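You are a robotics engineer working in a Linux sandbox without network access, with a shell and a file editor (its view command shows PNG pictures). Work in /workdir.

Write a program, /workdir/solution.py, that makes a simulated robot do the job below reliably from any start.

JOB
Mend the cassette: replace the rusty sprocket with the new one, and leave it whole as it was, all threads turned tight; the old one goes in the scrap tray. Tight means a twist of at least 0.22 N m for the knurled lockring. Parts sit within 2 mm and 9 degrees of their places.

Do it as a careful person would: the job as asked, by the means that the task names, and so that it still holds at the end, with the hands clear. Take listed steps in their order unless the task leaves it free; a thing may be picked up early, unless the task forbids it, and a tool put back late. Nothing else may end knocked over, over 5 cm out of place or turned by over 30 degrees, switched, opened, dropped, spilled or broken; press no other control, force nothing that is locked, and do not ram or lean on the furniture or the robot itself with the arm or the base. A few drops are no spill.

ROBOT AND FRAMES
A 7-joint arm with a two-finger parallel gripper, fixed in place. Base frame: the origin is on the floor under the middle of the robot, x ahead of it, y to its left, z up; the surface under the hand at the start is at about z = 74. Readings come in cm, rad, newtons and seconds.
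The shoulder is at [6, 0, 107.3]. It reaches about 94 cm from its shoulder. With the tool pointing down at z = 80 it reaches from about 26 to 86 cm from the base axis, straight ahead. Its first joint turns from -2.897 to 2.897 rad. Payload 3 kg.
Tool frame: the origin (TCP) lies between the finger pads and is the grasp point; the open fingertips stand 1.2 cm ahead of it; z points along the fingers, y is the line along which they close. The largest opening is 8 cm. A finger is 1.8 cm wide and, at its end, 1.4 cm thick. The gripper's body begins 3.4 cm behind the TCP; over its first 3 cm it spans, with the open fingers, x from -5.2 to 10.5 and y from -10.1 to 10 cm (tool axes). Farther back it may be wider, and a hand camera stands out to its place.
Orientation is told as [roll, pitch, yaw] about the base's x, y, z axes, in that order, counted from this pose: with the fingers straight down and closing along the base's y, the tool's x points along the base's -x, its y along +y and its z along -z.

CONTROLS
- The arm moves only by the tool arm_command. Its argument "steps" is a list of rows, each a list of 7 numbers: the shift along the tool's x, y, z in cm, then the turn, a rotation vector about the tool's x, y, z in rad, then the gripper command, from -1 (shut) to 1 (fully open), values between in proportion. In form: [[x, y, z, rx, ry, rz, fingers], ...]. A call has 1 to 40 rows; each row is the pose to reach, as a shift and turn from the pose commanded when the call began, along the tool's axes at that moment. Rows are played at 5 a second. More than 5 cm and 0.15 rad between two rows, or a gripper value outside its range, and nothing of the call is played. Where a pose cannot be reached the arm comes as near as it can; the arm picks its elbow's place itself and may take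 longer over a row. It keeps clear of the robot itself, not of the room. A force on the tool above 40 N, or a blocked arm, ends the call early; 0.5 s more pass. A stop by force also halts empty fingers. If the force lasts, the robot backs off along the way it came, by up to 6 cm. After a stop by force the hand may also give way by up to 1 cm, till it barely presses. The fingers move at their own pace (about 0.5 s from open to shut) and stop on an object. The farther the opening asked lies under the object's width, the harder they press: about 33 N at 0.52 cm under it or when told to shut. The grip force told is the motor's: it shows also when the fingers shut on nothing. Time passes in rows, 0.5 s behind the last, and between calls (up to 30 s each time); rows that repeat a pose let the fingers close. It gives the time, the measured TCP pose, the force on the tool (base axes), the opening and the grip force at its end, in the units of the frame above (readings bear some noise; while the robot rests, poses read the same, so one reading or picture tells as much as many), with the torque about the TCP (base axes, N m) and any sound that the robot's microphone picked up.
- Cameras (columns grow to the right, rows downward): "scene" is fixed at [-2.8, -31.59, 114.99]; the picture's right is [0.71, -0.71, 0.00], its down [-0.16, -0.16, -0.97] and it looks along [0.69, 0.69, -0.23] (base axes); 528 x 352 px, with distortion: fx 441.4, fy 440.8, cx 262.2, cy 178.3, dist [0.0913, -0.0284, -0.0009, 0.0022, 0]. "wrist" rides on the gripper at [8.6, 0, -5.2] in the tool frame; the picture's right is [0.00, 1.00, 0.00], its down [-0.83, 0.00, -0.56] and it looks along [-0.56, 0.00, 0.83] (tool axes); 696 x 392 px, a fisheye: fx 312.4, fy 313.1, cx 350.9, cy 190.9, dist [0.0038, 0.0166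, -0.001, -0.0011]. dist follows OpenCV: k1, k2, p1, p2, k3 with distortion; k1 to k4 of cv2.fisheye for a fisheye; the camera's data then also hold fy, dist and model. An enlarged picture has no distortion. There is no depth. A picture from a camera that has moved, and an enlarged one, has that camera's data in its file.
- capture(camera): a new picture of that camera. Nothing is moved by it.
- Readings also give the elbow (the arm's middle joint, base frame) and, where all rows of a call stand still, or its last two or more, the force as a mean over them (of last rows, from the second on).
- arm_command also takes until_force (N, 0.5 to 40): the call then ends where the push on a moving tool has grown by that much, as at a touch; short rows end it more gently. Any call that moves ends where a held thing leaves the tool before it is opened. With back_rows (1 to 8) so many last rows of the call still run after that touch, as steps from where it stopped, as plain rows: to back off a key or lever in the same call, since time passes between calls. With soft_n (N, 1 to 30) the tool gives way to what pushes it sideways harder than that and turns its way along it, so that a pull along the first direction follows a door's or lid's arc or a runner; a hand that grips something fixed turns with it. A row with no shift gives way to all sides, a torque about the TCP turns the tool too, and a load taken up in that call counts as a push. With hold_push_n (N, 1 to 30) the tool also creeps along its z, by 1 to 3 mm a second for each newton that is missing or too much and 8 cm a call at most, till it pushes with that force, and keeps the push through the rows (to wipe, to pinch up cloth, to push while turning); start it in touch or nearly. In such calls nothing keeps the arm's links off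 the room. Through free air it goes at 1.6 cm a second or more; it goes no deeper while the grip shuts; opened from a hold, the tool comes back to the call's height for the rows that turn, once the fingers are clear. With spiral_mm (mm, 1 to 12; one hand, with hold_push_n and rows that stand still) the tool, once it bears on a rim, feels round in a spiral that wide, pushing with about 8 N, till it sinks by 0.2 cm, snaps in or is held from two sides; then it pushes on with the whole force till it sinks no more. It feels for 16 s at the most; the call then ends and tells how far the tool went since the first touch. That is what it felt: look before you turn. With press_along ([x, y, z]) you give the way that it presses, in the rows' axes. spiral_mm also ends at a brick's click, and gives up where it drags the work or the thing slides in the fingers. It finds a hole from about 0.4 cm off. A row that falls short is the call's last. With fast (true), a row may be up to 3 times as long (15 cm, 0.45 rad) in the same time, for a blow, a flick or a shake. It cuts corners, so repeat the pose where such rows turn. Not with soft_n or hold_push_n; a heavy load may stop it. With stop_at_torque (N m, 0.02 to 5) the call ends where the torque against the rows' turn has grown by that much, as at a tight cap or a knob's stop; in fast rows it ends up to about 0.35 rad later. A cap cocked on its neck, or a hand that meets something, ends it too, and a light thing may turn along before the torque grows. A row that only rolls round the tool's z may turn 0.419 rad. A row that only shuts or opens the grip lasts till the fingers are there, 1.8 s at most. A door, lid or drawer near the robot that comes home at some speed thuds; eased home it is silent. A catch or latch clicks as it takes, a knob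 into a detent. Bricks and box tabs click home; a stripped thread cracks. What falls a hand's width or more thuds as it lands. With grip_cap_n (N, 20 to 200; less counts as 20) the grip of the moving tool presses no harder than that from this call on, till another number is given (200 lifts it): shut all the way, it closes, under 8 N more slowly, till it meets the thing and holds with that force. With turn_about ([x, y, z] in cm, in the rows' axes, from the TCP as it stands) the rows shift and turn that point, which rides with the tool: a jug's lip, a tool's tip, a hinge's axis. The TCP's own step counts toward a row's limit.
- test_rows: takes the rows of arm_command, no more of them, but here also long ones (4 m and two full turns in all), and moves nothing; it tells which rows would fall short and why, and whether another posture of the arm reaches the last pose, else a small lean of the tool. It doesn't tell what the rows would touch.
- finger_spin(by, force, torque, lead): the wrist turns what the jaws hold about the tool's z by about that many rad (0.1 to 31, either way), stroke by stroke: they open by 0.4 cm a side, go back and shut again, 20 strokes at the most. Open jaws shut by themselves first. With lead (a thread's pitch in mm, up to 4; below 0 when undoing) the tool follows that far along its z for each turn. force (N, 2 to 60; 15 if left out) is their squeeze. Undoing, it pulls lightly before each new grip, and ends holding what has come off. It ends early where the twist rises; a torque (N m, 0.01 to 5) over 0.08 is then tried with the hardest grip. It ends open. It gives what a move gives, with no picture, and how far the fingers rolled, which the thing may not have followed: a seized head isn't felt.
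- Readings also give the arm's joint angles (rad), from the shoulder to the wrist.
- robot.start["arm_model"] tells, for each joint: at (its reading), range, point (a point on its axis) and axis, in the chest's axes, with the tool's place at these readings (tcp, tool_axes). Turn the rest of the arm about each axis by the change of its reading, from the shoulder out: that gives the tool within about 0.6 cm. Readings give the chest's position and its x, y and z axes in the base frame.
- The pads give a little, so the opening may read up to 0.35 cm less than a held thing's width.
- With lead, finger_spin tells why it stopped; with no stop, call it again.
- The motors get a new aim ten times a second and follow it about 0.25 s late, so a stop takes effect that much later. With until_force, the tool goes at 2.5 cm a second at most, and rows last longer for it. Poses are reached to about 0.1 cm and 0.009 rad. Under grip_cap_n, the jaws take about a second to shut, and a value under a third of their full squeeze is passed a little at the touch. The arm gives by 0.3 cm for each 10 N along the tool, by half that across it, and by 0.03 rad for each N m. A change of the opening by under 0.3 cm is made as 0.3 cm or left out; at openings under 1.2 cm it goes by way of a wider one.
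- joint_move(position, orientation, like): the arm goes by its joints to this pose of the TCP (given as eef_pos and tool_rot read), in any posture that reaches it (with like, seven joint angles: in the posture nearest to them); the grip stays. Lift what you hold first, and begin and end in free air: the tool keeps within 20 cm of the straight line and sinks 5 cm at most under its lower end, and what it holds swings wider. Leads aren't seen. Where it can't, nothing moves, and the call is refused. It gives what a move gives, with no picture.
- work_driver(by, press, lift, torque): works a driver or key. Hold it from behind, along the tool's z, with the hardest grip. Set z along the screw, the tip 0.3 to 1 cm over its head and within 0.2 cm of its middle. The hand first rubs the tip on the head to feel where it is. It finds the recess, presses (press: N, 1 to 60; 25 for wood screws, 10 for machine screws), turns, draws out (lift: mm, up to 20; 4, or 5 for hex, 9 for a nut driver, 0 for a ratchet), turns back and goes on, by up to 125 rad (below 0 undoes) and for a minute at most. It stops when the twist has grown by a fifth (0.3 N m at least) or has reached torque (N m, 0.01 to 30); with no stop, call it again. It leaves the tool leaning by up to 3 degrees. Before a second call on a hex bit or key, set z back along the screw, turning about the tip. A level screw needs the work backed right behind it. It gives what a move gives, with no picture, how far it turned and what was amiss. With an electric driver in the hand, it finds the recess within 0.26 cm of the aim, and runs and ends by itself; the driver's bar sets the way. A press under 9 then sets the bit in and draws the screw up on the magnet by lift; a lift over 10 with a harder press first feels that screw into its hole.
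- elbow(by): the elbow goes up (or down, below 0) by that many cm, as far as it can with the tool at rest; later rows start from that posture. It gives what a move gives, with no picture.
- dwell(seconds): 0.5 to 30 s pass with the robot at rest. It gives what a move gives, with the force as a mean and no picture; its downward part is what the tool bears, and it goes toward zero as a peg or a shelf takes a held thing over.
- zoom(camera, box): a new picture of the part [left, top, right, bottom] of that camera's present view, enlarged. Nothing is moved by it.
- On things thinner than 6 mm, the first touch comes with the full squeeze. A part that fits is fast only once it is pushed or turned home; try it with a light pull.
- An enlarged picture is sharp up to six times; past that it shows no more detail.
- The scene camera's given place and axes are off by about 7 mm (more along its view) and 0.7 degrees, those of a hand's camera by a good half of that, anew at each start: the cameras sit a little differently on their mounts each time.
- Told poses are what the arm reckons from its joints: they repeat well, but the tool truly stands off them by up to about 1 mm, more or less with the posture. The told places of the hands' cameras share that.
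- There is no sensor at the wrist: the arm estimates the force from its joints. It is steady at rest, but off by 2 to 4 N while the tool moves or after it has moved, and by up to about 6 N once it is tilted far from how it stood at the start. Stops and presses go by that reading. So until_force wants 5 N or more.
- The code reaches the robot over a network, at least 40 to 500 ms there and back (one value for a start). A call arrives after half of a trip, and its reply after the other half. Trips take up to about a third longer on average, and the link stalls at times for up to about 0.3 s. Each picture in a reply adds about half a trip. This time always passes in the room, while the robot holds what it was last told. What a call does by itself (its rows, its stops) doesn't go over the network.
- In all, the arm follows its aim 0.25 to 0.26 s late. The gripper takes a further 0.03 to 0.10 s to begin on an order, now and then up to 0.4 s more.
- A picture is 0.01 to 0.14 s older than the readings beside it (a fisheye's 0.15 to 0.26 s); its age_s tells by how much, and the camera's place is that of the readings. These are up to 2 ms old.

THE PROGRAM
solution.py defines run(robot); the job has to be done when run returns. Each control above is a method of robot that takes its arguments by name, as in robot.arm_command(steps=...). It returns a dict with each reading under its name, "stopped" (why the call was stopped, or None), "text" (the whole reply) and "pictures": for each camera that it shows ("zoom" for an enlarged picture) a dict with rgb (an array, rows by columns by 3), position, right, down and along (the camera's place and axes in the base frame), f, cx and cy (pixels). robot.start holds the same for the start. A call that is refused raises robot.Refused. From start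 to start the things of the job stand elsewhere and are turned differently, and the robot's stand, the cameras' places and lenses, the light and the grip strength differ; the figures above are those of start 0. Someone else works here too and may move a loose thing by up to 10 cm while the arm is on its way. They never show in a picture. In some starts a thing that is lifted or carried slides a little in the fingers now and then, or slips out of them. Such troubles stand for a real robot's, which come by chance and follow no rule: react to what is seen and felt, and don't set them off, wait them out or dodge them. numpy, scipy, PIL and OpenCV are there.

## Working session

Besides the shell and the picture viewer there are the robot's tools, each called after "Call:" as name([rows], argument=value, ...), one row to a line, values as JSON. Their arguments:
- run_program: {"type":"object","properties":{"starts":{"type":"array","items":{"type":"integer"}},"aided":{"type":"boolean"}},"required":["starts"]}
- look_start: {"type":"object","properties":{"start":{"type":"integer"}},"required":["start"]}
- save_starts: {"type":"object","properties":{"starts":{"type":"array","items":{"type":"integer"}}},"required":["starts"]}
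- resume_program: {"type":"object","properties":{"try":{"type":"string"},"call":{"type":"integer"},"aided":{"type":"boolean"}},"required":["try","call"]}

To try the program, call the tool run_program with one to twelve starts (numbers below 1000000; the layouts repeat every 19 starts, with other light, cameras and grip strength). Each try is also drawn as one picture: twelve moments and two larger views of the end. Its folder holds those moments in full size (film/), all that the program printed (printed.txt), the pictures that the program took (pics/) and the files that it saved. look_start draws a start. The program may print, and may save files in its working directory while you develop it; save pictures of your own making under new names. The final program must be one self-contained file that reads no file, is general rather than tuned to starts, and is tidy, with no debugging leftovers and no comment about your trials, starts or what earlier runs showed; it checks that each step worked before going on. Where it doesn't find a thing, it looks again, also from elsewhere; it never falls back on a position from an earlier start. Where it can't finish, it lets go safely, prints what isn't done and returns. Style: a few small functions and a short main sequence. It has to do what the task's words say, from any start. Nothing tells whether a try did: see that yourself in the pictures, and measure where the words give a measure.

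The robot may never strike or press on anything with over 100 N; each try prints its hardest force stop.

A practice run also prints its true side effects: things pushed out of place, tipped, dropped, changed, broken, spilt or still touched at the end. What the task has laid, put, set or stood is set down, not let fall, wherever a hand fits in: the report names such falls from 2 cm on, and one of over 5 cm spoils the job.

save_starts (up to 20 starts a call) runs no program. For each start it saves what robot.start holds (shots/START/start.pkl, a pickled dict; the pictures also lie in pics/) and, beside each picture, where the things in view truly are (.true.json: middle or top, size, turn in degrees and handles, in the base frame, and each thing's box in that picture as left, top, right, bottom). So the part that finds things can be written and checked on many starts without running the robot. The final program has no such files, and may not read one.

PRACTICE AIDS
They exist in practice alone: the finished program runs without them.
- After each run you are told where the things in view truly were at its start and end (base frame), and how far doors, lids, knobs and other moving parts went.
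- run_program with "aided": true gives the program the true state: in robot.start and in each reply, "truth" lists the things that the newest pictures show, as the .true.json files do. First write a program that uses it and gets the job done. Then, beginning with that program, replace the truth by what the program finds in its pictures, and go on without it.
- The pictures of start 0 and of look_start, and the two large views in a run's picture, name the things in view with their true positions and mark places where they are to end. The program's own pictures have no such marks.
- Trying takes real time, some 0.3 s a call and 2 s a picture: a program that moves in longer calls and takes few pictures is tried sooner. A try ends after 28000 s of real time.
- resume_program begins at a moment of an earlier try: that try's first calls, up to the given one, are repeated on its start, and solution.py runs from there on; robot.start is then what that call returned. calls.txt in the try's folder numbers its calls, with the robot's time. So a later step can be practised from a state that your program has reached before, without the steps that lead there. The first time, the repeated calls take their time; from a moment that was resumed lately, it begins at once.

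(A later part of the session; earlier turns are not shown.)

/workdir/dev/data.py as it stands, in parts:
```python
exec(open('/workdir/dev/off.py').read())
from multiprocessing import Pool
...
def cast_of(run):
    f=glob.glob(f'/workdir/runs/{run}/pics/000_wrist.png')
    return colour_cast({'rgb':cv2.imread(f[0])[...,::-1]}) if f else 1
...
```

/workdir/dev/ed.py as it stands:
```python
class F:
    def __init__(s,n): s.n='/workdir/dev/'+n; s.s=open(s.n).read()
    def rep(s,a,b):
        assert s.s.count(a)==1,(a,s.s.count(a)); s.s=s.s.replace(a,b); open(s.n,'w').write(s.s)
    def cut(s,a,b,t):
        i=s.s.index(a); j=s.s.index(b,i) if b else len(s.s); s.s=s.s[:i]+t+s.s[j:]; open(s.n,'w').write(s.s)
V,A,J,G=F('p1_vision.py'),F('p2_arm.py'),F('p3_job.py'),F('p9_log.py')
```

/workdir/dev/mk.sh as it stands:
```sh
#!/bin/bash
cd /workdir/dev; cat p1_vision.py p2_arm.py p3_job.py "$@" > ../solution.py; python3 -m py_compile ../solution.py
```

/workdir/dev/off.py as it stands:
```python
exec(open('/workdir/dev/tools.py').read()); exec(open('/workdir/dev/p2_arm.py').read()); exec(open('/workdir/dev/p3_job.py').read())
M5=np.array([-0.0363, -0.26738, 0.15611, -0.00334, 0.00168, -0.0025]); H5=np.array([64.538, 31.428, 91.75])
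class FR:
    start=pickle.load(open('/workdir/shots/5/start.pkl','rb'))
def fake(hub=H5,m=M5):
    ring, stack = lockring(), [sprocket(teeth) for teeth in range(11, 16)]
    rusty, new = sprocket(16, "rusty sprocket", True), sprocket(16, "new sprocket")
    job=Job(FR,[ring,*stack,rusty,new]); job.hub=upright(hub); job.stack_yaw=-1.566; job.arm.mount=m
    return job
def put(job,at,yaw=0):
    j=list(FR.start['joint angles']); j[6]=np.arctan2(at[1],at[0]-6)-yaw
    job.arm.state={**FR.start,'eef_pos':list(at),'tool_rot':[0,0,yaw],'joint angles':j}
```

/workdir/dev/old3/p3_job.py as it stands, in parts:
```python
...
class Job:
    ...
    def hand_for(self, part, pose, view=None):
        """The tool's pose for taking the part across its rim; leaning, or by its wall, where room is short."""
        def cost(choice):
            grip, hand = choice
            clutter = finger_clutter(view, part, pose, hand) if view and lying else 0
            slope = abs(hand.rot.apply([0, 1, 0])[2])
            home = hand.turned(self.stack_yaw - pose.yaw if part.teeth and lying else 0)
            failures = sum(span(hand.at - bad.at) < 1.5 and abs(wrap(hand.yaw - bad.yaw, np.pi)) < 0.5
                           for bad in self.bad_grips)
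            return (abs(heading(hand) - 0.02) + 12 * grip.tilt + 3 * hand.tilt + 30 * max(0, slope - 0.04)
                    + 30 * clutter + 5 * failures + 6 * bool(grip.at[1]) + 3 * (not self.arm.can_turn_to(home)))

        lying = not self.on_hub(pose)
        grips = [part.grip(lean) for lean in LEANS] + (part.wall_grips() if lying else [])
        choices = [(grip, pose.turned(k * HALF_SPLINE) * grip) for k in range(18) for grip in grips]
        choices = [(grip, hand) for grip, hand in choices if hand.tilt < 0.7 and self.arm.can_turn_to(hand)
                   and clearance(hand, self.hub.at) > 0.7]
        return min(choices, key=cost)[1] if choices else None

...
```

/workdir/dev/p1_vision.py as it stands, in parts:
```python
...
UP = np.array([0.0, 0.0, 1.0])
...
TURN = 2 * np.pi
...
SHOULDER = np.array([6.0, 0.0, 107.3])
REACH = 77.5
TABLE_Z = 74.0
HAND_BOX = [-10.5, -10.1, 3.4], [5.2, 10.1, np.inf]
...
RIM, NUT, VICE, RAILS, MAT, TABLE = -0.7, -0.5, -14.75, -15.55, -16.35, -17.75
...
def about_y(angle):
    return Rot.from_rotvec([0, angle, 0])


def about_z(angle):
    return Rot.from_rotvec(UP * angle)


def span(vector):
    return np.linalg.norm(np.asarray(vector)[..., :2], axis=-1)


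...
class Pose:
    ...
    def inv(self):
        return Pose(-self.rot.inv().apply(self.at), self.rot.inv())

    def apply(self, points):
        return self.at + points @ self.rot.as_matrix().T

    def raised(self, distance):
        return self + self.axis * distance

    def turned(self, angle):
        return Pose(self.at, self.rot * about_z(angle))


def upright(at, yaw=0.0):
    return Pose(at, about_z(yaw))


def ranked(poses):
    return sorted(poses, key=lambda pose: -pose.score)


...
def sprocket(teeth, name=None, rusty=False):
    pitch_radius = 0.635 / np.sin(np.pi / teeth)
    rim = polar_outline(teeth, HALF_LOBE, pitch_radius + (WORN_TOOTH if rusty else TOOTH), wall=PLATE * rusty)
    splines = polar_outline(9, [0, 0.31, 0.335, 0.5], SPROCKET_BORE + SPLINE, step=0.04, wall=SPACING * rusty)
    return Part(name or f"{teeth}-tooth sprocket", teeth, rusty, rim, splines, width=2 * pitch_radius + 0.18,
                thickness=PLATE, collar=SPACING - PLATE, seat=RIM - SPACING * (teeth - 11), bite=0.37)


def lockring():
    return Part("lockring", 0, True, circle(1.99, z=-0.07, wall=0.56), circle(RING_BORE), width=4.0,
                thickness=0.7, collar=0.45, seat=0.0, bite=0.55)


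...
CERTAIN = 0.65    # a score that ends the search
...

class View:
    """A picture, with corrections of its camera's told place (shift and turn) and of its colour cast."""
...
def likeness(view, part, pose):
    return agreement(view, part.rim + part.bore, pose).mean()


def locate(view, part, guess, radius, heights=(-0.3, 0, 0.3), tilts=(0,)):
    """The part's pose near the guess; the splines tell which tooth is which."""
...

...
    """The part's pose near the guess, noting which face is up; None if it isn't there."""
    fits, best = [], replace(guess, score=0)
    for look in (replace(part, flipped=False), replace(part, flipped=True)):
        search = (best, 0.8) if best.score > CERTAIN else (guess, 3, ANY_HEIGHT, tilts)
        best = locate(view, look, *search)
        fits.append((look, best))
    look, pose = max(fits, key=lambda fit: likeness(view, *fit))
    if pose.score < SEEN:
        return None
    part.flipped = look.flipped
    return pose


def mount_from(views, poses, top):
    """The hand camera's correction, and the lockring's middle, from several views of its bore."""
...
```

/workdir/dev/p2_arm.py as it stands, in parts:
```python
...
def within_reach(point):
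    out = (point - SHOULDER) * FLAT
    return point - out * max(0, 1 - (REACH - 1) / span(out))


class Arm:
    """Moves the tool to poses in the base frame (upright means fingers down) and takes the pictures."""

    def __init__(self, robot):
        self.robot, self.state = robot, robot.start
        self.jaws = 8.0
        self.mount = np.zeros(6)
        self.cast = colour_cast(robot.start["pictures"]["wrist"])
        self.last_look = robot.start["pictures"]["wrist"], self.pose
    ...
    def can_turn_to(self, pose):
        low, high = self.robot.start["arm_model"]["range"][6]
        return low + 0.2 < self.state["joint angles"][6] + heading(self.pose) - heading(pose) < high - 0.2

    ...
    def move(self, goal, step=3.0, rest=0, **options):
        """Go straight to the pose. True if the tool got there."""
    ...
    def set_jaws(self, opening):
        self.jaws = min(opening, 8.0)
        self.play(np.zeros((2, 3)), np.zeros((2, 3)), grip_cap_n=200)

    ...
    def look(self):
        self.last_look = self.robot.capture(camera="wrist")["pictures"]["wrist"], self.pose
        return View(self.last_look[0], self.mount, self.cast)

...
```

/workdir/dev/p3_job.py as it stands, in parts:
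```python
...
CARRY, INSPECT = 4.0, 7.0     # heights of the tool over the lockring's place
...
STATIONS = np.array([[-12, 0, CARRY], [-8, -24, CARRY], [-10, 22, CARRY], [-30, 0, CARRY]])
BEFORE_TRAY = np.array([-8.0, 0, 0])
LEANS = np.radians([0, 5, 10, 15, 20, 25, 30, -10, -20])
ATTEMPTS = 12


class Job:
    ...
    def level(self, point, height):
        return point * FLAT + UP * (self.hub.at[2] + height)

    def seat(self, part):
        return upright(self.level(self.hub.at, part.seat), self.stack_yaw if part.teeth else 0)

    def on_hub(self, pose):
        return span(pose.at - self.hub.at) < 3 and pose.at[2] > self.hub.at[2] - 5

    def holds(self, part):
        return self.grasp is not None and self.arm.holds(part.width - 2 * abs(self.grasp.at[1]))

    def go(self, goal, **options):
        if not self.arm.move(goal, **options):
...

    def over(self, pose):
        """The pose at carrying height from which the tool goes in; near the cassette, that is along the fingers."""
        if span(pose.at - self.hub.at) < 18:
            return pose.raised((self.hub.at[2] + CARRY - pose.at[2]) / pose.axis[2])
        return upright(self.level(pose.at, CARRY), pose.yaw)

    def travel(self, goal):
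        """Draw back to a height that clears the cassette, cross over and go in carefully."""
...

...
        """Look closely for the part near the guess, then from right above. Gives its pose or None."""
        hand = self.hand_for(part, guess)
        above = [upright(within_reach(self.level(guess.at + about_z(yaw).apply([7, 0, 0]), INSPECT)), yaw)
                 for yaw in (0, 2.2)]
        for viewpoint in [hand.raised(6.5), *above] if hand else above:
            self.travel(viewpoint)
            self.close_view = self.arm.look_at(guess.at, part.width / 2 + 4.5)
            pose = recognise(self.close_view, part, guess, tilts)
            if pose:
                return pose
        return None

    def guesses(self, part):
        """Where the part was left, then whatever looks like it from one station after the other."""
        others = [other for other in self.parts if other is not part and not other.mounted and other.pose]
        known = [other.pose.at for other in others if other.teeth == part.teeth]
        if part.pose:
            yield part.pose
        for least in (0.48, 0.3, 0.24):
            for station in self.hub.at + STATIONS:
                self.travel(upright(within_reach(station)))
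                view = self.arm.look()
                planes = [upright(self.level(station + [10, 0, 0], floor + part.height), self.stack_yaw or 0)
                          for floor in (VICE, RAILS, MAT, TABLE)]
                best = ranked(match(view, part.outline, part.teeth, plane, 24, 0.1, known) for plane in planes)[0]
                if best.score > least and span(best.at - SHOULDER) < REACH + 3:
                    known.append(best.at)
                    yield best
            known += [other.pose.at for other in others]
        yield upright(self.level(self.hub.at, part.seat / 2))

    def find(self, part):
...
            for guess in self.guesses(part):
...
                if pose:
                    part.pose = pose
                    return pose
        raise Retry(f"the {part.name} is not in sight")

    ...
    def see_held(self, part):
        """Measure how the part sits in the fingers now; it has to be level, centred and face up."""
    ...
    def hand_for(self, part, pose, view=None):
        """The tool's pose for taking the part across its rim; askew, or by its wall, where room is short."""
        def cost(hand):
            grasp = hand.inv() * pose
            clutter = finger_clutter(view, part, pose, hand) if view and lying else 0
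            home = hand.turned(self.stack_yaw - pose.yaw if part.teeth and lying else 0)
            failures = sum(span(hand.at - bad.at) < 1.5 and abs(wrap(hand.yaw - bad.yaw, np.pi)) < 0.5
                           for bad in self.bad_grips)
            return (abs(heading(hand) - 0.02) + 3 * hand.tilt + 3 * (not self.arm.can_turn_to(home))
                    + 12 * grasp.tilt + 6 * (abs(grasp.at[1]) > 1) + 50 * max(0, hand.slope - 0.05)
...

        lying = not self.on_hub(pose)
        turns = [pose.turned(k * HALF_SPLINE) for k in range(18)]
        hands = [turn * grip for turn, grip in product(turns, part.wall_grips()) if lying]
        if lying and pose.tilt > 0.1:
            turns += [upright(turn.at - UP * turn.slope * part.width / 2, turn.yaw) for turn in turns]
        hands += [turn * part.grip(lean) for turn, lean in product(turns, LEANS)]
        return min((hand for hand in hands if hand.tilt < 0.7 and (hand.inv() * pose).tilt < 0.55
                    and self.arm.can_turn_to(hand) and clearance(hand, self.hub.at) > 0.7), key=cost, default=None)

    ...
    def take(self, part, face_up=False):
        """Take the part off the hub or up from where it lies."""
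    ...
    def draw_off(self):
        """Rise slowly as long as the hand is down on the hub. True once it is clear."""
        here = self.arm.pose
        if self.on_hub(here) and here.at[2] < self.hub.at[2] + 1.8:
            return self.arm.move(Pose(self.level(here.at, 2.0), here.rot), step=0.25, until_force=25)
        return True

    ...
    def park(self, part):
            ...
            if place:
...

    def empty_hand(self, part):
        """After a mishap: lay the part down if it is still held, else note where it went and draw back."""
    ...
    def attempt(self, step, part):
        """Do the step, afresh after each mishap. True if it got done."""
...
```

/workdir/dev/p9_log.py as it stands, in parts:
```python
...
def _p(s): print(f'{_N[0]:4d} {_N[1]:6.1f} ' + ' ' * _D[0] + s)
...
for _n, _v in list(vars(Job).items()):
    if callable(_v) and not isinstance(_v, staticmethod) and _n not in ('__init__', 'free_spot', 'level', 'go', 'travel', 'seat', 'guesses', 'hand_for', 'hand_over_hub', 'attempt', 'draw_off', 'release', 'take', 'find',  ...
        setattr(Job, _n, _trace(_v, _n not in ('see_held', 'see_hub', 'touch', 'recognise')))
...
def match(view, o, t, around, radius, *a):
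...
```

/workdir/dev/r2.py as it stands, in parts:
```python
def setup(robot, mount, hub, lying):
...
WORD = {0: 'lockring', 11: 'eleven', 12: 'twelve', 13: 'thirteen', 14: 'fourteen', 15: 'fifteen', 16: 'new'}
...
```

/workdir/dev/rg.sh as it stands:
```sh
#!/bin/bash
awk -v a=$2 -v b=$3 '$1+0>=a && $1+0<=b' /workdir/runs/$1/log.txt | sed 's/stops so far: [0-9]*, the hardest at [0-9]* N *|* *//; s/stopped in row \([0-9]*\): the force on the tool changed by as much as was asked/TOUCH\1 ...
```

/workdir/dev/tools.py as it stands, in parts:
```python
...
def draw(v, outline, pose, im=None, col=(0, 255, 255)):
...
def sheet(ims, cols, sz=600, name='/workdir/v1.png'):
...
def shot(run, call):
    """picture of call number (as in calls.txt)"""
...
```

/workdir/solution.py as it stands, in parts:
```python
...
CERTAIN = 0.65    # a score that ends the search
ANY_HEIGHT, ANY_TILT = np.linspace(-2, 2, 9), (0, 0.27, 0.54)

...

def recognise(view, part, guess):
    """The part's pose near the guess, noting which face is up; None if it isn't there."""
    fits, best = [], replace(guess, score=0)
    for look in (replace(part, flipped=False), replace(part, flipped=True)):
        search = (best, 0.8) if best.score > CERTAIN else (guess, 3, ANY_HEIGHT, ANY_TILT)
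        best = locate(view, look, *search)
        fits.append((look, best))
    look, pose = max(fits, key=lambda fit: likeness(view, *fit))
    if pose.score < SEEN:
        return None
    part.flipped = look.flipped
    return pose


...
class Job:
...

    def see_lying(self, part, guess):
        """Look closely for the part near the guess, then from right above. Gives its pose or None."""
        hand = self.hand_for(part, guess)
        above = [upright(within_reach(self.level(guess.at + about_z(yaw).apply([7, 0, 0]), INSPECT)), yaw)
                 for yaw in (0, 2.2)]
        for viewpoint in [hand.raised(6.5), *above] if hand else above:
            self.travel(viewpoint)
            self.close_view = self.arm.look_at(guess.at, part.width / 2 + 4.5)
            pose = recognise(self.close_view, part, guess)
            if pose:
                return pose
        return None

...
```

```bash
cd /workdir/dev; cat > /tmp/e.py <<'E'
import sys; sys.path.insert(0,'/workdir/dev')
from ed import *
V.rep("ANY_HEIGHT, ANY_TILT = np.linspace(-2, 2, 9), (0, 0.27, 0.54)","ANY_HEIGHT = np.linspace(-2, 2, 9)\nSLIGHT_TILTS, STEEP_TILTS = (0, 0.27, 0.54), (0.75, 0.95, 1.1)")
V.rep("def recognise(view, part, guess):","def recognise(view, part, guess, tilts=SLIGHT_TILTS):")
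V.rep("ANY_HEIGHT, ANY_TILT)","ANY_HEIGHT, tilts)")
J.rep("def see_lying(self, part, guess):","def see_lying(self, part, guess, tilts=SLIGHT_TILTS):")
J.rep("recognise(self.close_view, part, guess)","recognise(self.close_view, part, guess, tilts)")
J.rep('''        for guess in self.guesses(part):
            pose = self.see_lying(part, guess)
            if pose:
                part.pose = pose
                return pose
''','''        for tilts in (SLIGHT_TILTS, STEEP_TILTS):
            for guess in self.guesses(part):
                pose = self.see_lying(part, guess, tilts)
                if pose:
                    part.pose = pose
                    return pose
''')
E
python3 /tmp/e.py; cat >> data.py <<'E'
def calib(run,hub):
    cast=cast_of(run); zs=[int(l.split()[0]) for l in open(f'/workdir/runs/{run}/calls.txt') if l[0].isdigit() and l.split()[3]=='zoom'][:8]
    views=[View(shot(run,n),cast=cast) for n in zs]; poses=[locate(v,lockring(),upright(np.array(hub)),2.5,(0,-.5,.5,-1,1)) for v in views]
    return mount_from(views,poses,hub[2])[:2]+(cast,)
E
cat > t23.py <<'E'
exec(open('data.py').read())
run='036_start3002'; m,h,cast=calib(run,[64.6,31.4,91.75]); print(m.round(5).tolist(),h)
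def one(n):
    cv2.setNumThreads(1)
    v=View(shot(run,n),m,cast); part=sprocket(15); t=time.time(); g=upright(h+UP*part.seat/2,-1.566)
    r=[locate(v,replace(part,flipped=f),g,3,ANY_HEIGHT,STEEP_TILTS) for f in (False,True)]
    job=fake(h,m); put(job,h+[0,0,7],0); hand=job.hand_for(part,r[0])
    return f'{n} {sh(r[0])} like {likeness(v,part,r[0]):.2f} | {sh(r[1])} like {likeness(v,replace(part,flipped=True),r[1]):.2f} {time.time()-t:.0f}s | hand {hand and sh(hand)}', draw(v,part.rim+part.bore,r[0])
R=Pool(2).map(one,(219,221,223,249,251,253))
for r in R: print(r[0])
sheet([r[1] for r in R],3,420)
E
timeout 500 python3 t23.py
```

```text
[0.04562, -0.11278, -0.10914, 0.00128, -0.00432, -0.00169] [64.65879157 31.39532086 91.75      ]
219 [64.485 29.984 90.947] yaw -83.2 tilt 47.8 sc 0.77 like 0.85 | [64.484 29.984 90.95 ] yaw -118.0 tilt 47.8 sc 0.77 like 0.56 9s | hand [64.437 29.344 91.599] yaw 95.1 tilt 37.9 sc 0.00
221 [64.504 29.983 90.941] yaw -83.2 tilt 47.8 sc 0.72 like 0.82 | [64.503 29.984 90.938] yaw -28.8 tilt 47.8 sc 0.72 like 0.55 10s | hand [64.456 29.343 91.593] yaw 95.1 tilt 37.9 sc 0.00
223 [65.584 30.803 91.076] yaw -103.3 tilt 40.4 sc 0.32 like 0.37 | [65.58  30.811 91.074] yaw -84.7 tilt 40.3 sc 0.32 like 0.36 35s | hand [66.114 30.814 91.74 ] yaw -9.3 tilt 35.4 sc 0.00
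249 [63.581 31.356 89.903] yaw -84.3 tilt 57.9 sc 0.36 like 0.37 | [63.581 31.359 89.896] yaw -84.7 tilt 58.0 sc 0.36 like 0.36 35s | hand [62.783 31.28  90.526] yaw -4.5 tilt 38.1 sc 0.00
251 [64.486 29.985 90.945] yaw -83.2 tilt 47.8 sc 0.69 like 0.82 | [64.487 29.984 90.937] yaw -83.2 tilt 47.7 sc 0.69 like 0.52 9s | hand [64.438 29.344 91.596] yaw 95.1 tilt 37.9 sc 0.00
253 [65.554 30.813 91.086] yaw -66.6 tilt 42.6 sc 0.31 like 0.37 | [65.555 30.825 91.053] yaw -85.4 tilt 42.4 sc 0.31 like 0.34 33s | hand [66.109 30.8   91.728] yaw 1.2 tilt 37.7 sc 0.00
```

```bash
cd /workdir/dev; sed -n '215,219p' ../runs/036_start3002/calls.txt; cat > r7.py <<'E'

MOUNT=[0.04562, -0.11278, -0.10914, 0.00128, -0.00432, -0.00169]
HUB=[64.659, 31.395, 91.75]
LYING=[(51.4,18.0),(51.8,25.0),(51.9,32.5),(52.0,40.5),(52.5,48.9)]
ATTEMPTS = 5
def truth(robot, job, part):
    t = [t for t in robot.capture(camera='scene').get('truth', []) if WORD[part.teeth] in t['name'] and 'centre' in t]
    return t and ((np.array(t[0]['centre']) - job.hub.at).round(1).tolist(), t[0]['tilt'])

def run(robot):
    job = setup(robot, MOUNT, HUB, LYING)
    p15, rusty, new = job.parts[5:]
    new.mounted, rusty.mounted, p15.mounted = True, False, False
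    rusty.pose = upright(np.array([57.8, 7.4, 76.3])); new.pose = job.seat(new)
    p15.pose = upright(job.level(job.hub.at, p15.seat / 2), -1.566)
    def get(part):
        job.take(part, True); job.travel(upright(job.hub.at + UP * INSPECT, job.arm.pose.yaw)); job.see_held(part)
    def recover(part):
        t = truth(robot, job, part); n = _N[0]; t0 = _time.time()
        ok = job.attempt(get, part)
        _p(f'RES {part.teeth} {t} {ok} calls {n}-{_N[0]} {_time.time() - t0:.0f}s then {truth(robot, job, part)}')
        return ok
    last = p15
    if not recover(p15): return
    for i, at in DROPS:
        part = job.parts[i]
        if part is not last:
            if job.holds(last): job.park(last)
            if not recover(part): return
        last = part
        job.go(upright(job.hub.at + at, 0.17), rest=2)
        job.arm.set_jaws(8); job.arm.set_jaws(0); job.empty_hand(part)
        if not recover(part): return
E
cat > r8.py <<'E'
DROPS=[(5,(0,0,4)),(5,(0.8,0,4)),(5,(-0.8,0,5)),(5,(0,0.8,4)),(5,(0.4,0.4,7)),(3,(0,0,6)),(3,(0.7,-0.4,4)),(3,(-0.6,0.6,4)),(1,(0,0,5)),(1,(0.6,0,4)),(1,(0,-0.7,4)),(0,(0,0,4)),(0,(0.5,0,5)),(0,(0,0.6,4))]
E
./mk.sh r2.py r7.py r8.py p9_log.py
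```

```text
215 516.9 s arm_command
216 518.1 s arm_command
217 519.4 s arm_command
218 521.1 s arm_command
219 521.2 s zoom
```

Call:
resume_program(try="036_start3002", call=217, aided=true)

```text
start 3002: the program ran to its end; ended at 951 s after 133 calls; force stops 0; side effects: none; picture: runs/037_start3002/film.png
truly, at the start (base frame, cm): new sprocket middle [70.6, 14.4, 76.4], turned -90.0 degrees; fifteen tooth sprocket middle [64.6, 31.4, 88.9], turned -90.0 degrees; fourteen tooth sprocket middle [64.6, 31.4, 89.4], turned -90.0 degrees; thirteen tooth sprocket middle [64.6, 31.4, 89.8], turned -90.0 degrees; twelve tooth sprocket middle [64.6, 31.4, 90.3], turned -90.0 degrees; eleven tooth sprocket middle [64.6, 31.4, 90.8], turned -90.0 degrees; knurled lockring middle [64.6, 31.4, 91.2], turned -90.0 degrees; rusty sprocket middle [64.6, 31.4, 88.4], turned -90.0 degrees; scrap tray top [57.6, 7.4, 75.8], turned 90.0 degrees; rear hub in its axle vice middle [64.6, 31.4, 83.7], turned -90.0 degrees
truly, at the end (base frame, cm): new sprocket middle [64.6, 31.5, 88.4], turned -89.0 degrees; fifteen tooth sprocket middle [64.9, 32.0, 90.6], turned -148.0 degrees; fourteen tooth sprocket middle [52.5, 48.9, 75.6], turned -100.0 degrees; thirteen tooth sprocket middle [52.0, 40.5, 75.6], turned -102.0 degrees; twelve tooth sprocket middle [51.9, 32.5, 75.6], turned -99.0 degrees; eleven tooth sprocket middle [51.8, 25.0, 75.6], turned -100.0 degrees; knurled lockring middle [51.4, 18.0, 76.0], turned 90.0 degrees; rusty sprocket middle [57.8, 7.4, 76.0], turned -100.0 degrees; scrap tray top [57.6, 7.4, 75.8], turned 90.0 degrees; rear hub in its axle vice middle [64.6, 31.4, 83.7], turned -90.0 degrees; cassette work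 board middle [64.6, 31.4, 75.1], turned -90.0 degrees; cassette leaflet middle [92.4, 30.7, 87.3], turned -91.0 degrees; scrap tray middle [57.6, 7.4, 76.8], turned -90.0 degrees
get, 15-tooth sprocket: the 15-tooth sprocket does not sit well in the fingers
get, 15-tooth sprocket: the hand did not get where it was sent
get, 15-tooth sprocket: the hand did not get where it was sent
get, 15-tooth sprocket: the hand did not get where it was sent
get, 15-tooth sprocket: the hand did not get where it was sent
get, 15-tooth sprocket: the hand did not get where it was sent
 [133, 950.5]
```

```bash
cd /workdir/dev; cp old5/solution_036.py ../solution.py; grep -E 'RES|!!' ../runs/037_start3002/log.txt | cut -c1-150
```

```text
  48  687.0  !! Retry in see_held: the 15-tooth sprocket does not sit well in the fingers
  71  741.4 RES 15 ([-0.2, -1.3, -1.0], 48) True calls 3-70 279s then ([-0.1, 0.0, 5.8], 0)
 118  937.0  !! Retry in grip: the hand did not get where it was sent
 121  939.9  !! Retry in see_lying: the hand did not get where it was sent
 124  942.8  !! Retry in see_lying: the hand did not get where it was sent
 127  945.7  !! Retry in see_lying: the hand did not get where it was sent
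 130  948.6  !! Retry in see_lying: the hand did not get where it was sent
 133  950.5 RES 15 ([0.2, 0.6, -1.2], 39) False calls 77-132 259s then ([0.2, 0.6, -1.2], 39)
```

```bash
cd /workdir/dev; awk '$1>=113 && $1<=125' ../runs/037_start3002/log.txt | cut -c1-330; awk '$1>=38 && $1<=46' ../runs/037_start3002/log.txt | cut -c1-150
```

```text
 113  883.4   locate -> <[64.87, 31.11, 89.52] y29.0 t21.1 s0.42> 15-  like 0.45
 113  883.4   locate -> <[64.87, 31.1, 89.54] y6.5 t21.2 s0.42> 15- flipped like 0.44
 113  883.4 see_lying 15-tooth sprocket <[64.69, 31.42, 90.45] y-150.3 t0.0 s0.00> (0.75, 0.95, 1.1)
 114  898.4     . 17  [64.71, 31.49, 97.74] [0.002, -0.002, 0.169] F[-0.3, 0.7, 0.2] Tz0.25 op0.79 g0.0 
 115  898.4   locate -> <[63.36, 30.77, 89.16] y-138.0 t61.1 s0.35> 15-  like 0.36
 115  898.4   locate -> <[63.34, 30.77, 89.16] y-138.0 t61.7 s0.35> 15- flipped like 0.35
 116  929.9     . 5  [71.67, 31.35, 98.71] [-0.002, 0.005, -0.001] F[-1.9, -0.3, 1.7] Tz0.14 op0.79 g0.1 
 117  929.9   locate -> <[65.03, 32.09, 90.76] y-148.0 t39.1 s0.82> 15-  like 0.90
 117  929.9   locate -> <[65.03, 32.09, 90.78] y-148.0 t39.0 s0.82> 15- flipped like 0.59
 117  929.9  recognise -> <[65.03, 32.09, 90.76] y-148.0 t39.1 s0.82>
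 117  929.9 grip 15-tooth sprocket <[65.03, 32.09, 90.76] y-148.0 t39.1 s0.82>
 118  937.0     . 9  [69.05, 33.74, 97.05] [-0.101, 0.381, 0.531] F[-1.0, 0.3, 2.5] Tz0.05 op7.22 g0.0 out of reach, approached as far as the arm can: row 6 (row 6: the arm is stretched; short by 0.7 cm and 0.122 rad)
 118  937.0  !! Retry in grip: the hand did not get where it was sent
 118  937.0 empty_hand 15-tooth sprocket
 119  938.0     . 2  [69.06, 33.72, 97.04] [-0.101, 0.381, 0.529] F[-0.9, 0.2, 2.4] Tz0.06 op7.22 g0.2 
 120  939.0     . 3  [69.04, 33.72, 97.24] [-0.101, 0.379, 0.529] F[-0.9, -0.1, 2.3] Tz-0.05 op7.22 g0.0 out of reach, approached as far as the arm can: row 1 (row 1: the arm is stretched; short by 0.8 cm and 0.0 rad)
 120  939.0 see_lying 15-tooth sprocket <[65.03, 32.09, 90.76] y-148.0 t39.1 s0.82> (0, 0.27, 0.54)
 121  939.9     . 6  [69.03, 33.72, 97.23] [-0.101, 0.38, 0.529] F[-0.9, 0.0, 2.2] Tz-0.02 op7.22 g0.1 out of reach, approached as far as the arm can: row 1 (row 1: the arm is stretched; short by 0.7 cm and 0.14 rad)
 121  939.9  !! Retry in see_lying: the hand did not get where it was sent
 121  939.9 empty_hand 15-tooth sprocket
 122  941.0     . 2  [69.03, 33.72, 97.24] [-0.101, 0.38, 0.529] F[-0.8, 0.0, 2.2] Tz-0.04 op7.22 g0.0 
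 123  942.0     . 4  [68.95, 33.74, 97.4] [-0.101, 0.377, 0.529] F[-0.7, 0.6, 1.4] Tz0.1 op7.22 g0.1 out of reach, approached as far as the arm can: row 1 (row 1: the arm is stretched; short by 0.6 cm and 0.0 rad)
 123  942.0 see_lying 15-tooth sprocket <[65.03, 32.09, 90.76] y-148.0 t39.1 s0.82> (0, 0.27, 0.54)
 124  942.8     . 6  [68.93, 33.73, 97.3] [-0.101, 0.384, 0.538] F[-0.9, 0.3, 2.0] Tz0.12 op7.22 g0.0 out of reach, approached as far as the arm can: row 1 (row 1: the arm is stretched; short by 0.7 cm and 0.122 rad)
 124  942.8  !! Retry in see_lying: the hand did not get where it was sent
 124  942.8 empty_hand 15-tooth sprocket
 125  943.9     . 2  [68.92, 33.74, 97.39] [-0.101, 0.384, 0.538] F[-0.6, -0.3, 2.3] Tz-0.03 op7.22 g0.0 
  38  653.2     . 18  [60.57, 37.13, 98.7] [-0.002, 0.007, 2.2] F[1.0, -0.6, 0.8] Tz0.04 op7.99 g0.1 
  39  653.2   locate -> <[64.77, 31.66, 89.35] y-3.6 t13.0 s0.41> 15-  like 0.48
  39  653.2   locate -> <[64.78, 31.66, 89.27] y-27.1 t12.2 s0.41> 15- flipped like 0.49
  39  653.2 see_lying 15-tooth sprocket <[64.66, 31.4, 90.45] y-89.7 t0.0 s0.00> (0.75, 0.95, 1.1)
  40  669.2     . 17  [64.67, 31.36, 97.79] [-0.002, 0.002, 0.18] F[-1.4, 0.9, 0.7] Tz0.09 op7.99 g0.1 
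  41  669.2   locate -> <[64.48, 29.95, 90.96] y-83.2 t47.8 s0.75> 15-  like 0.84
  41  669.2   locate -> <[64.47, 29.96, 90.97] y-51.8 t47.8 s0.75> 15- flipped like 0.56
  41  669.2  recognise -> <[64.48, 29.95, 90.96] y-83.2 t47.8 s0.75>
  41  669.2 grip 15-tooth sprocket <[64.48, 29.95, 90.96] y-83.2 t47.8 s0.75>
  42  677.0     . 12  [64.11, 26.14, 95.8] [-0.123, -0.659, 1.663] F[-1.0, 1.0, -0.2] Tz0.08 op7.18 g0.0 
  43  679.6     . 10 {'until_force': 12} [64.27, 28.4, 92.67] [-0.111, -0.647, 1.656] F[-1.3, -1.3, 0.1] Tz0.07 op7.18 g0.0 
  44  681.3     . 5 {'until_force': 8} [64.41, 29.27, 91.63] [-0.112, -0.645, 1.657] F[-0.4, -1.5, 0.5] Tz0.17 op7.18 g0.1 
  45  682.5     . 2  [64.42, 29.3, 91.68] [-0.108, -0.653, 1.661] F[0.5, -1.4, 0.3] Tz0.34 op6.1 g34.8 
  45  682.5 grip -> <[64.43, 29.32, 91.61] y95.1 t37.8 s0.00>
  46  684.9    . 9 {'until_force': 25} [64.45, 29.3, 93.74] [-0.108, -0.653, 1.661] F[0.1, -1.0, -2.4] Tz0.23 op6.1 g35.2 
```

```bash
cd /workdir/dev; python3 - <<'E'
import pickle,numpy as np
for s in (0,5,10):
    st=pickle.load(open(f'/workdir/shots/{s}/start.pkl','rb')); m=st['arm_model']
    P=np.array(m['point']); print(st['chest position'],P[1].round(2),[round(float(np.linalg.norm(P[a]-P[b])),2) for a,b in((1,3),(3,5),(5,6))],(np.array(m['tcp'])-P[5]).round(2))
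E
cat > /tmp/e.py <<'E'
import sys; sys.path.insert(0,'/workdir/dev')
from ed import *
V.rep("REACH = 77.5\n","REACH, ARM_LENGTH, HAND_LENGTH, WRIST_OFFSET = 77.5, 71.3, 21.0, 8.8\n")
A.rep('''class Arm:''','''def overstretch(pose):
    """By how much the wrist falls short of the tool's pose."""
    shoulder = pose.raised(HAND_LENGTH).inv().apply(SHOULDER)
    return max(0, np.hypot(span(shoulder) - WRIST_OFFSET, shoulder[2]) - ARM_LENGTH)


class Arm:''')
J.rep("LEANS = np.radians([0, 5, 10, 15, 20, 25, 30, -10, -20])","LEANS = np.radians([0, 5, 10, 15, 20, 25, 30, 40, 50, -10, -20, -30, -40, -50])")
J.rep("return upright(self.level(pose.at, CARRY), pose.yaw)","return upright(within_reach(self.level(pose.at, CARRY)), pose.yaw)")
J.rep("+ 24 * np.sqrt(clutter) + 8 * failures)","+ 24 * np.sqrt(clutter) + 8 * failures + 30 * (overstretch(hand) + overstretch(self.over(hand))))")
J.rep('''if hand.tilt < 0.7 and (hand.inv() * pose).tilt < 0.55
                    and self.arm.can_turn_to(hand) and clearance''','''if hand.tilt < 0.7 and self.arm.can_turn_to(hand)
                    and clearance''')
E
python3 /tmp/e.py; cat > t24.py <<'E'
exec(open('off.py').read())
print(overstretch(Pose(np.array([69.05,33.74,97.05]),Rot.from_euler('xyz',[-0.101,0.381,0.531]))), overstretch(upright(np.array([86,0,80.]))), overstretch(upright(np.array([80.6,14.4,95.75]))))
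for h in ([64.6,31.4,91.75],[74.6,31.4,91.75]):
    h=np.array(h); job=fake(h); put(job,h+[0,0,7],0)
    for way in np.arange(8)*TURN/8:
        p=Pose(h+about_z(way).apply([1.2,0,-.8]),about_z(way)*about_y(.84)*about_z(-way-1.57)); t=time.time()
        hand=job.hand_for(sprocket(15),p); print(round(way,1),hand and f'y{hand.yaw:.2f} t{hand.tilt:.2f} g{(hand.inv()*p).tilt:.2f} sl{hand.slope:.2f} o{overstretch(job.over(hand)):.1f}',end=' | ')
    print(time.time()-t)
E
python3 t24.py; sed -n '292,297p' ../runs/037_start3002/calls.txt
```

```text
[-0.0, -0.01, 107.29] [6. 0. 0.] [32.66, 39.28, 13.85] [  5.51   6.86 -20.7 ]
[-0.02, 0.01, 107.31] [6. 0. 0.] [32.66, 39.28, 13.85] [  8.46  -2.39 -20.7 ]
[0.01, -0.01, 107.31] [6. 0. 0.] [32.65, 39.28, 13.86] [  5.52   6.84 -20.71]
0.8164117090964425 0.17817848826311433 0
0.0 y0.19 t0.50 g0.35 sl0.13 o0.0 | 0.8 y0.87 t0.41 g0.44 sl0.07 o0.0 | 1.6 y1.57 t0.67 g0.17 sl0.00 o0.0 | 2.4 y-0.89 t0.67 g0.17 sl0.06 o0.0 | 3.1 y-0.22 t0.67 g0.17 sl0.13 o0.0 | 3.9 y0.90 t0.67 g0.17 sl0.07 o0.0 | 4.7 y1.57 t0.67 g0.17 sl0.00 o0.0 | 5.5 y-0.89 t0.67 g0.17 sl0.06 o0.0 | 0.019185781478881836
0.0 y-0.11 t0.14 g0.87 sl0.13 o0.0 | 0.8 y0.84 t0.07 g0.87 sl0.07 o0.0 | 1.6 y1.57 t0.14 g0.70 sl0.00 o0.0 | 2.4 y-0.89 t0.67 g0.17 sl0.06 o0.0 | 3.1 y-0.22 t0.67 g0.17 sl0.13 o0.0 | 3.9 y0.90 t0.67 g0.17 sl0.07 o0.0 | 4.7 y1.57 t0.67 g0.17 sl0.00 o0.0 | 5.5 y-0.85 t0.15 g0.70 sl0.06 o0.0 | 0.019187211990356445
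292 749.4 s arm_command
293 750.8 s arm_command
294 751.0 s capture
295 752.3 s arm_command
296 752.5 s zoom
297 765.6 s arm_command
```

```bash
cd /workdir/dev; cat > /tmp/e.py <<'E'
import sys; sys.path.insert(0,'/workdir/dev')
from ed import *
V.rep("71.3, 21.0, 8.8","71.3, 20.7, 8.8")
J.rep('''        if self.on_hub(here) and here.at[2] < self.hub.at[2] + 1.8:
            return self.arm.move(Pose(self.level(here.at, 2.0), here.rot), step=0.25, until_force=25)
''','''        clear = Pose(self.level(here.at, 2 + 3 * np.sin((here * self.grasp).tilt)), here.rot)
        if self.on_hub(here) and here.at[2] < clear.at[2] - 0.2:
            return self.arm.move(clear, step=0.25, until_force=25)
''')
E
python3 /tmp/e.py; sed -i 's/DROPS=\[(5,(0,0,4)),/DROPS=[/' r8.py; ./mk.sh r2.py r7.py r8.py p9_log.py
```

```text
(no output)
```

Call:
resume_program(try="037_start3002", call=293, aided=true)

```text
start 3002: the program ran to its end; ended at 3251 s after 559 calls; force stops 1, the hardest at 40 N; side effects: none; picture: runs/038_start3002/film.png
truly, at the start (base frame, cm): new sprocket middle [70.6, 14.4, 76.4], turned -90.0 degrees; fifteen tooth sprocket middle [64.6, 31.4, 88.9], turned -90.0 degrees; fourteen tooth sprocket middle [64.6, 31.4, 89.4], turned -90.0 degrees; thirteen tooth sprocket middle [64.6, 31.4, 89.8], turned -90.0 degrees; twelve tooth sprocket middle [64.6, 31.4, 90.3], turned -90.0 degrees; eleven tooth sprocket middle [64.6, 31.4, 90.8], turned -90.0 degrees; knurled lockring middle [64.6, 31.4, 91.2], turned -90.0 degrees; rusty sprocket middle [64.6, 31.4, 88.4], turned -90.0 degrees; scrap tray top [57.6, 7.4, 75.8], turned 90.0 degrees; rear hub in its axle vice middle [64.6, 31.4, 83.7], turned -90.0 degrees
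truly, at the end (base frame, cm): new sprocket middle [64.6, 31.4, 88.4], turned -89.0 degrees; fifteen tooth sprocket middle [65.1, 34.4, 89.5], turned 171.0 degrees; fourteen tooth sprocket middle [52.5, 48.9, 75.6], turned -100.0 degrees; thirteen tooth sprocket middle [52.0, 40.5, 75.6], turned -102.0 degrees; twelve tooth sprocket middle [51.9, 32.5, 75.6], turned -99.0 degrees; eleven tooth sprocket middle [51.8, 25.0, 75.6], turned -100.0 degrees; knurled lockring middle [51.4, 18.0, 76.0], turned 90.0 degrees; rusty sprocket middle [57.8, 7.4, 76.0], turned -100.0 degrees; scrap tray top [57.6, 7.4, 75.8], turned 90.0 degrees; rear hub in its axle vice middle [64.6, 31.4, 83.7], turned -90.0 degrees; cassette work board middle [64.6, 31.4, 75.1], turned -90.0 degrees; cassette leaflet middle [92.4, 30.7, 87.3], turned -91.0 degrees; scrap tray middle [57.6, 7.4, 76.8], turned -90.0 degrees
get, 15-tooth sprocket: the 15-tooth sprocket does not sit well in the fingers
get, 15-tooth sprocket: the 15-tooth sprocket does not sit well in the fingers
get, 15-tooth sprocket: the 15-tooth sprocket does not sit well in the fingers
get, 15-tooth sprocket: the 15-tooth sprocket is not in sight
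get, 15-tooth sprocket: the 15-tooth sprocket is not in sight
get, 15-tooth sprocket: the 15-tooth sprocket is not in sight
get, 15-tooth sprocket: the 15-tooth sprocket is not in sight
get, 15-tooth s [559, 3250.8]
```

```bash
cd /workdir/dev; cp old5/solution_036.py ../solution.py; grep -E 'RES|!!' ../runs/038_start3002/log.txt | cut -c1-130
```

```text
  20  800.2  !! Retry in see_held: the 15-tooth sprocket does not sit well in the fingers
  43  854.3 RES 15 ([0.2, -0.7, -1.0], 41) True calls 3-42 136s then ([0.0, 0.0, 5.8], 0)
  64  915.2  !! Retry in see_held: the 15-tooth sprocket does not sit well in the fingers
  88  970.0 RES 15 ([0.6, 0.2, -1.2], 39) True calls 49-87 119s then ([0.0, 0.0, 6.0], 0)
 105  998.5  !! Retry in see_held: the 15-tooth sprocket does not sit well in the fingers
 129 1053.2 RES 15 ([-0.7, 0.1, -1.0], 41) True calls 94-128 89s then ([0.0, 0.1, 5.8], 0)
 182 1225.5 RES 15 ([-0.2, 0.6, -1.0], 41) True calls 135-181 216s then ([-0.1, -0.1, 6.0], 5)
 559 3250.8 RES 15 ([0.4, 3.0, -2.2], 54) False calls 188-558 2939s then ([0.4, 3.0, -2.2], 54)
```

```bash
cd /workdir/dev; n=$(grep 'passed its limit' ../runs/038_start3002/log.txt | head -1 | awk '{print $1}'); ./rg.sh 038_start3002 $((n-4)) $((n+2)) 170 | grep -v locate; head -5 ../runs/038_start3002/calls.txt | cut -c1-200; awk '$1>=188 && $1<=262' ../runs/038_start3002/log.txt | grep -E 'locate' | grep -v flipped | cut -c1-5,24-80; python3 - <<'E'
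exec(open('tools.py').read())
ns=[int(l.split()[0]) for l in open('/workdir/runs/038_start3002/log.txt') if 'locate' in l and 'flipped' not in l and int(l.split()[0])>=188][:3]
sheet([shot('038_start3002',n+293)['rgb'][...,::-1].copy() for n in ns],3,420)
E
```

```text
1 . dwell {'seconds': 0.5} [64.59,30.31,100.89] [0.174,-0.042,0.164] F[-1.8,0.3,-0.2] Tz0.15 op0.79 g0.1 
2 # new sprocket ([64.6,31.5,88.4],-89.0,0)
2 # fifteen tooth sprocket ([64.9,30.7,90.7],-69.0,41)
2 # fourteen tooth sprocket ([52.5,48.9,75.6],-100.0,0)
2 # thirteen tooth sprocket ([52.0,40.5,75.6],-102.0,0)
2 # twelve tooth sprocket ([51.9,32.5,75.6],-99.0,0)
2 # eleven tooth sprocket ([51.8,25.0,75.6],-100.0,0)
2 # knurled lockring ([51.4,18.0,76.0],90.0,0)
2 # rusty sprocket ([57.8,7.4,76.0],-100.0,0)
2 # rear hub in its axle vice ([64.6,31.4,83.7],-90.0,0)
2 # cassette leaflet ([92.4,30.7,87.3],-91.0,0)
2 # scrap tray ([57.6,7.4,76.8],-90.0,0)
get,15T: the 15-tooth sprocket does not sit well in the fingers
get,15T: the 15-tooth sprocket does not sit well in the fingers
get,15T: the 15-tooth sprocket does not sit well in the fingers
get,15T: the 15-tooth sprocket is not in sight
get,15T: the 15-tooth sprocket is not in sight
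get,15T: the 15-tooth sprocket is not in sight
get,15T: the 15-tooth sprocket is not in sight
get,15T: the 15-tooth sprocket is not in sight
1 2.8 s arm_command
2 3.0 s capture
3 4.9 s arm_command
4 5.0 s zoom
5 7.0 s arm_command
 190  <[63.26, 31.48, 91.3] y-165.0 t14.8 s0.38> 15-  like 0.3
 192  <[64.57, 31.13, 89.38] y-161.5 t14.3 s0.48> 15-  like 0.
 194  <[64.99, 31.21, 89.61] y-140.0 t22.7 s0.47> 15-  like 0.
 220  <[64.31, 31.3, 88.89] y10.9 t1.5 s0.37> 15-  like 0.41
 222  <[64.23, 31.29, 89.57] y-13.7 t22.7 s0.44> 15-  like 0.4
 224  <[64.86, 31.09, 89.52] y-17.9 t20.1 s0.47> 15-  like 0.4
 226  <[63.6, 31.12, 90.11] y-149.1 t53.0 s0.40> 15-  like 0.4
 228  <[63.4, 30.25, 90.25] y142.4 t41.1 s0.33> 15-  like 0.37
 230  <[65.74, 31.6, 91.6] y-168.5 t52.6 s0.34> 15-  like 0.33
 256  <[63.38, 31.05, 89.23] y26.5 t62.4 s0.37> 15-  like 0.38
 258  <[63.59, 31.18, 91.14] y13.6 t39.7 s0.37> 15-  like 0.36
 260  <[65.44, 29.78, 90.33] y2.2 t42.8 s0.38> 15-  like 0.37
```

View /workdir/v1.png

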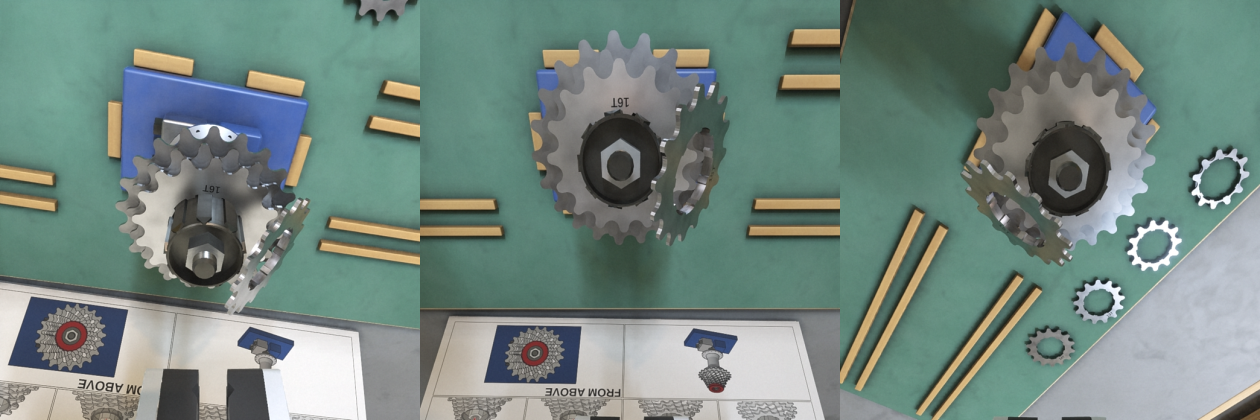

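```bash
cd /workdir/dev; grep -m1 'stops so far' ../runs/038_start3002/log.txt | cut -c1-200; cat > /tmp/e.py <<'E'
import sys; sys.path.insert(0,'/workdir/dev')
from ed import *
V.rep("ANY_HEIGHT = np.linspace(-2, 2, 9)\nSLIGHT_TILTS, STEEP_TILTS = (0, 0.27, 0.54), (0.75, 0.95, 1.1)","ANY_HEIGHT, ANY_TILT = np.linspace(-2, 2, 9), (0, 0.27, 0.54)")
V.rep("def recognise(view, part, guess, tilts=SLIGHT_TILTS):","def recognise(view, part, guess):")
V.rep("ANY_HEIGHT, tilts)","ANY_HEIGHT, ANY_TILT)")
J.rep("def see_lying(self, part, guess, tilts=SLIGHT_TILTS):","def see_lying(self, part, guess):")
J.rep("recognise(self.close_view, part, guess, tilts)","recognise(self.close_view, part, guess)")
J.rep('''        for tilts in (SLIGHT_TILTS, STEEP_TILTS):
            for guess in self.guesses(part):
                pose = self.see_lying(part, guess, tilts)
                if pose:
                    part.pose = pose
                    return pose
''','''        for guess in self.guesses(part):
            pose = self.see_lying(part, guess)
            if pose:
                part.pose = pose
                return pose
''')
J.cut("    def guesses(self, part):","    def find(self, part):",'''    def look_alikes(self, part):
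        """Whatever looks like the part from one station after the other."""
        others = [other for other in self.parts if other is not part and not other.mounted and other.pose]
        known = [other.pose.at for other in others if other.teeth == part.teeth]
        for least in (0.48, 0.3, 0.24):
            for station in self.hub.at + STATIONS:
                self.travel(upright(within_reach(station)))
                view = self.arm.look()
                planes = [upright(self.level(station + [10, 0, 0], floor + part.height), self.stack_yaw or 0)
                          for floor in (VICE, RAILS, MAT, TABLE)]
                best = ranked(match(view, part.outline, part.teeth, plane, 24, 0.1, known) for plane in planes)[0]
                if best.score > least and span(best.at - SHOULDER) < REACH + 3:
                    known.append(best.at)
                    yield best
            known += [other.pose.at for other in others]

    def guesses(self, part):
        """Where the part may be: as it was left, elsewhere on the table, on the hub, or leaning on something."""
        hub_top = upright(self.level(self.hub.at, part.seat / 2), self.stack_yaw or 0)
        if part.pose:
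            yield part.pose
        yield from self.look_alikes(part)
        yield hub_top
        for place, way in product(filter(None, (hub_top, part.pose)), np.arange(5) * TURN / 5):
            yield (place.turned(way) * LEANING).turned(-way)

''')
J.rep("ATTEMPTS = 12\n","LEANING = Pose(np.array([2.0, 0, 0]), about_y(0.8))\nATTEMPTS = 12\n")
G.rep("'over', 'confirm')","'over', 'confirm', 'look_alikes')")
E
python3 /tmp/e.py; cat > r8.py <<'E'
DROPS=[(5,(0.4,0.4,7)),(5,(0,0,6)),(3,(0,0,6)),(3,(0.7,-0.4,4)),(1,(0,0,5)),(1,(0.6,0,4)),(0,(0,0,4)),(0,(0.5,0,5)),(0,(0,0.6,4))]
E
sed -i 's/^ATTEMPTS = 5/ATTEMPTS = 4/' r7.py; ./mk.sh r2.py r7.py r8.py p9_log.py; sed -n '479,483p' ../runs/038_start3002/calls.txt
```

```text
   1  748.9    . dwell {'seconds': 0.5} [64.59, 30.31, 100.89] [0.174, -0.042, 0.164] F[-1.8, 0.3, -0.2] Tz0.15 op0.79 g0.1 stops so far: 1, the hardest at 40 N
479 1233.9 s arm_command
480 1235.3 s arm_command
481 1235.5 s capture
482 1237.0 s arm_command
483 1237.2 s zoom
```

Call:
resume_program(try="036_start3002", call=217, aided=true)

```text
start 3002: the program ran to its end; ended at 1535 s after 333 calls; force stops 0; side effects: none; picture: runs/039_start3002/film.png
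truly, at the start (base frame, cm): new sprocket middle [70.6, 14.4, 76.4], turned -90.0 degrees; fifteen tooth sprocket middle [64.6, 31.4, 88.9], turned -90.0 degrees; fourteen tooth sprocket middle [64.6, 31.4, 89.4], turned -90.0 degrees; thirteen tooth sprocket middle [64.6, 31.4, 89.8], turned -90.0 degrees; twelve tooth sprocket middle [64.6, 31.4, 90.3], turned -90.0 degrees; eleven tooth sprocket middle [64.6, 31.4, 90.8], turned -90.0 degrees; knurled lockring middle [64.6, 31.4, 91.2], turned -90.0 degrees; rusty sprocket middle [64.6, 31.4, 88.4], turned -90.0 degrees; scrap tray top [57.6, 7.4, 75.8], turned 90.0 degrees; rear hub in its axle vice middle [64.6, 31.4, 83.7], turned -90.0 degrees
truly, at the end (base frame, cm): new sprocket middle [64.6, 31.4, 88.4], turned -88.0 degrees; fifteen tooth sprocket middle [59.5, 18.9, 75.6], turned 110.0 degrees; fourteen tooth sprocket middle [52.5, 48.9, 75.6], turned -100.0 degrees; thirteen tooth sprocket middle [52.2, 40.1, 75.6], turned 1.0 degrees; twelve tooth sprocket middle [52.0, 32.4, 75.6], turned -101.0 degrees; eleven tooth sprocket middle [51.8, 25.0, 75.6], turned -100.0 degrees; knurled lockring middle [51.4, 18.0, 76.0], turned 90.0 degrees; rear hub in its axle vice middle [64.6, 31.4, 83.7], turned -90.0 degrees; cassette work board middle [64.6, 31.4, 75.1], turned -90.0 degrees; scrap tray middle [57.6, 7.4, 76.8], turned -90.0 degrees; cassette leaflet middle [92.4, 30.7, 87.3], turned -91.0 degrees
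CRASH il_force=12)
    ~~~~~~~^^^^^^^^^^^^^^^^^^^^^^^^^^^^^^^^^^^^^^^^
  File "solution.py", line 598, in go
    raise Retry(self.arm.state["stopped"] or "the hand did not get where it was sent")
<run_path>.Retry: stopped in row 38: the held thing left the tool; the commanded pose is now the measured one

get, 15-tooth sprocket: the 15-tooth sprocket does not sit well in the fingers
get, 15-tooth sprocket: stopped in row 12: the held thing left the tool; the commanded pose is now the measured one
get, 15-tooth sprocket: the 15-tooth sprocket does not sit well in the fingers
get, 15-tooth sprocket: the 15-tooth sprocket does not sit well in the fingers
Traceback (most recent call last):
  File "solution.py", line 1151, in run
    try: _run(_Rob(robot))
         ~~~~^^^^^^^^^^^^^
  File "solution.p [333, 1535.0]
```

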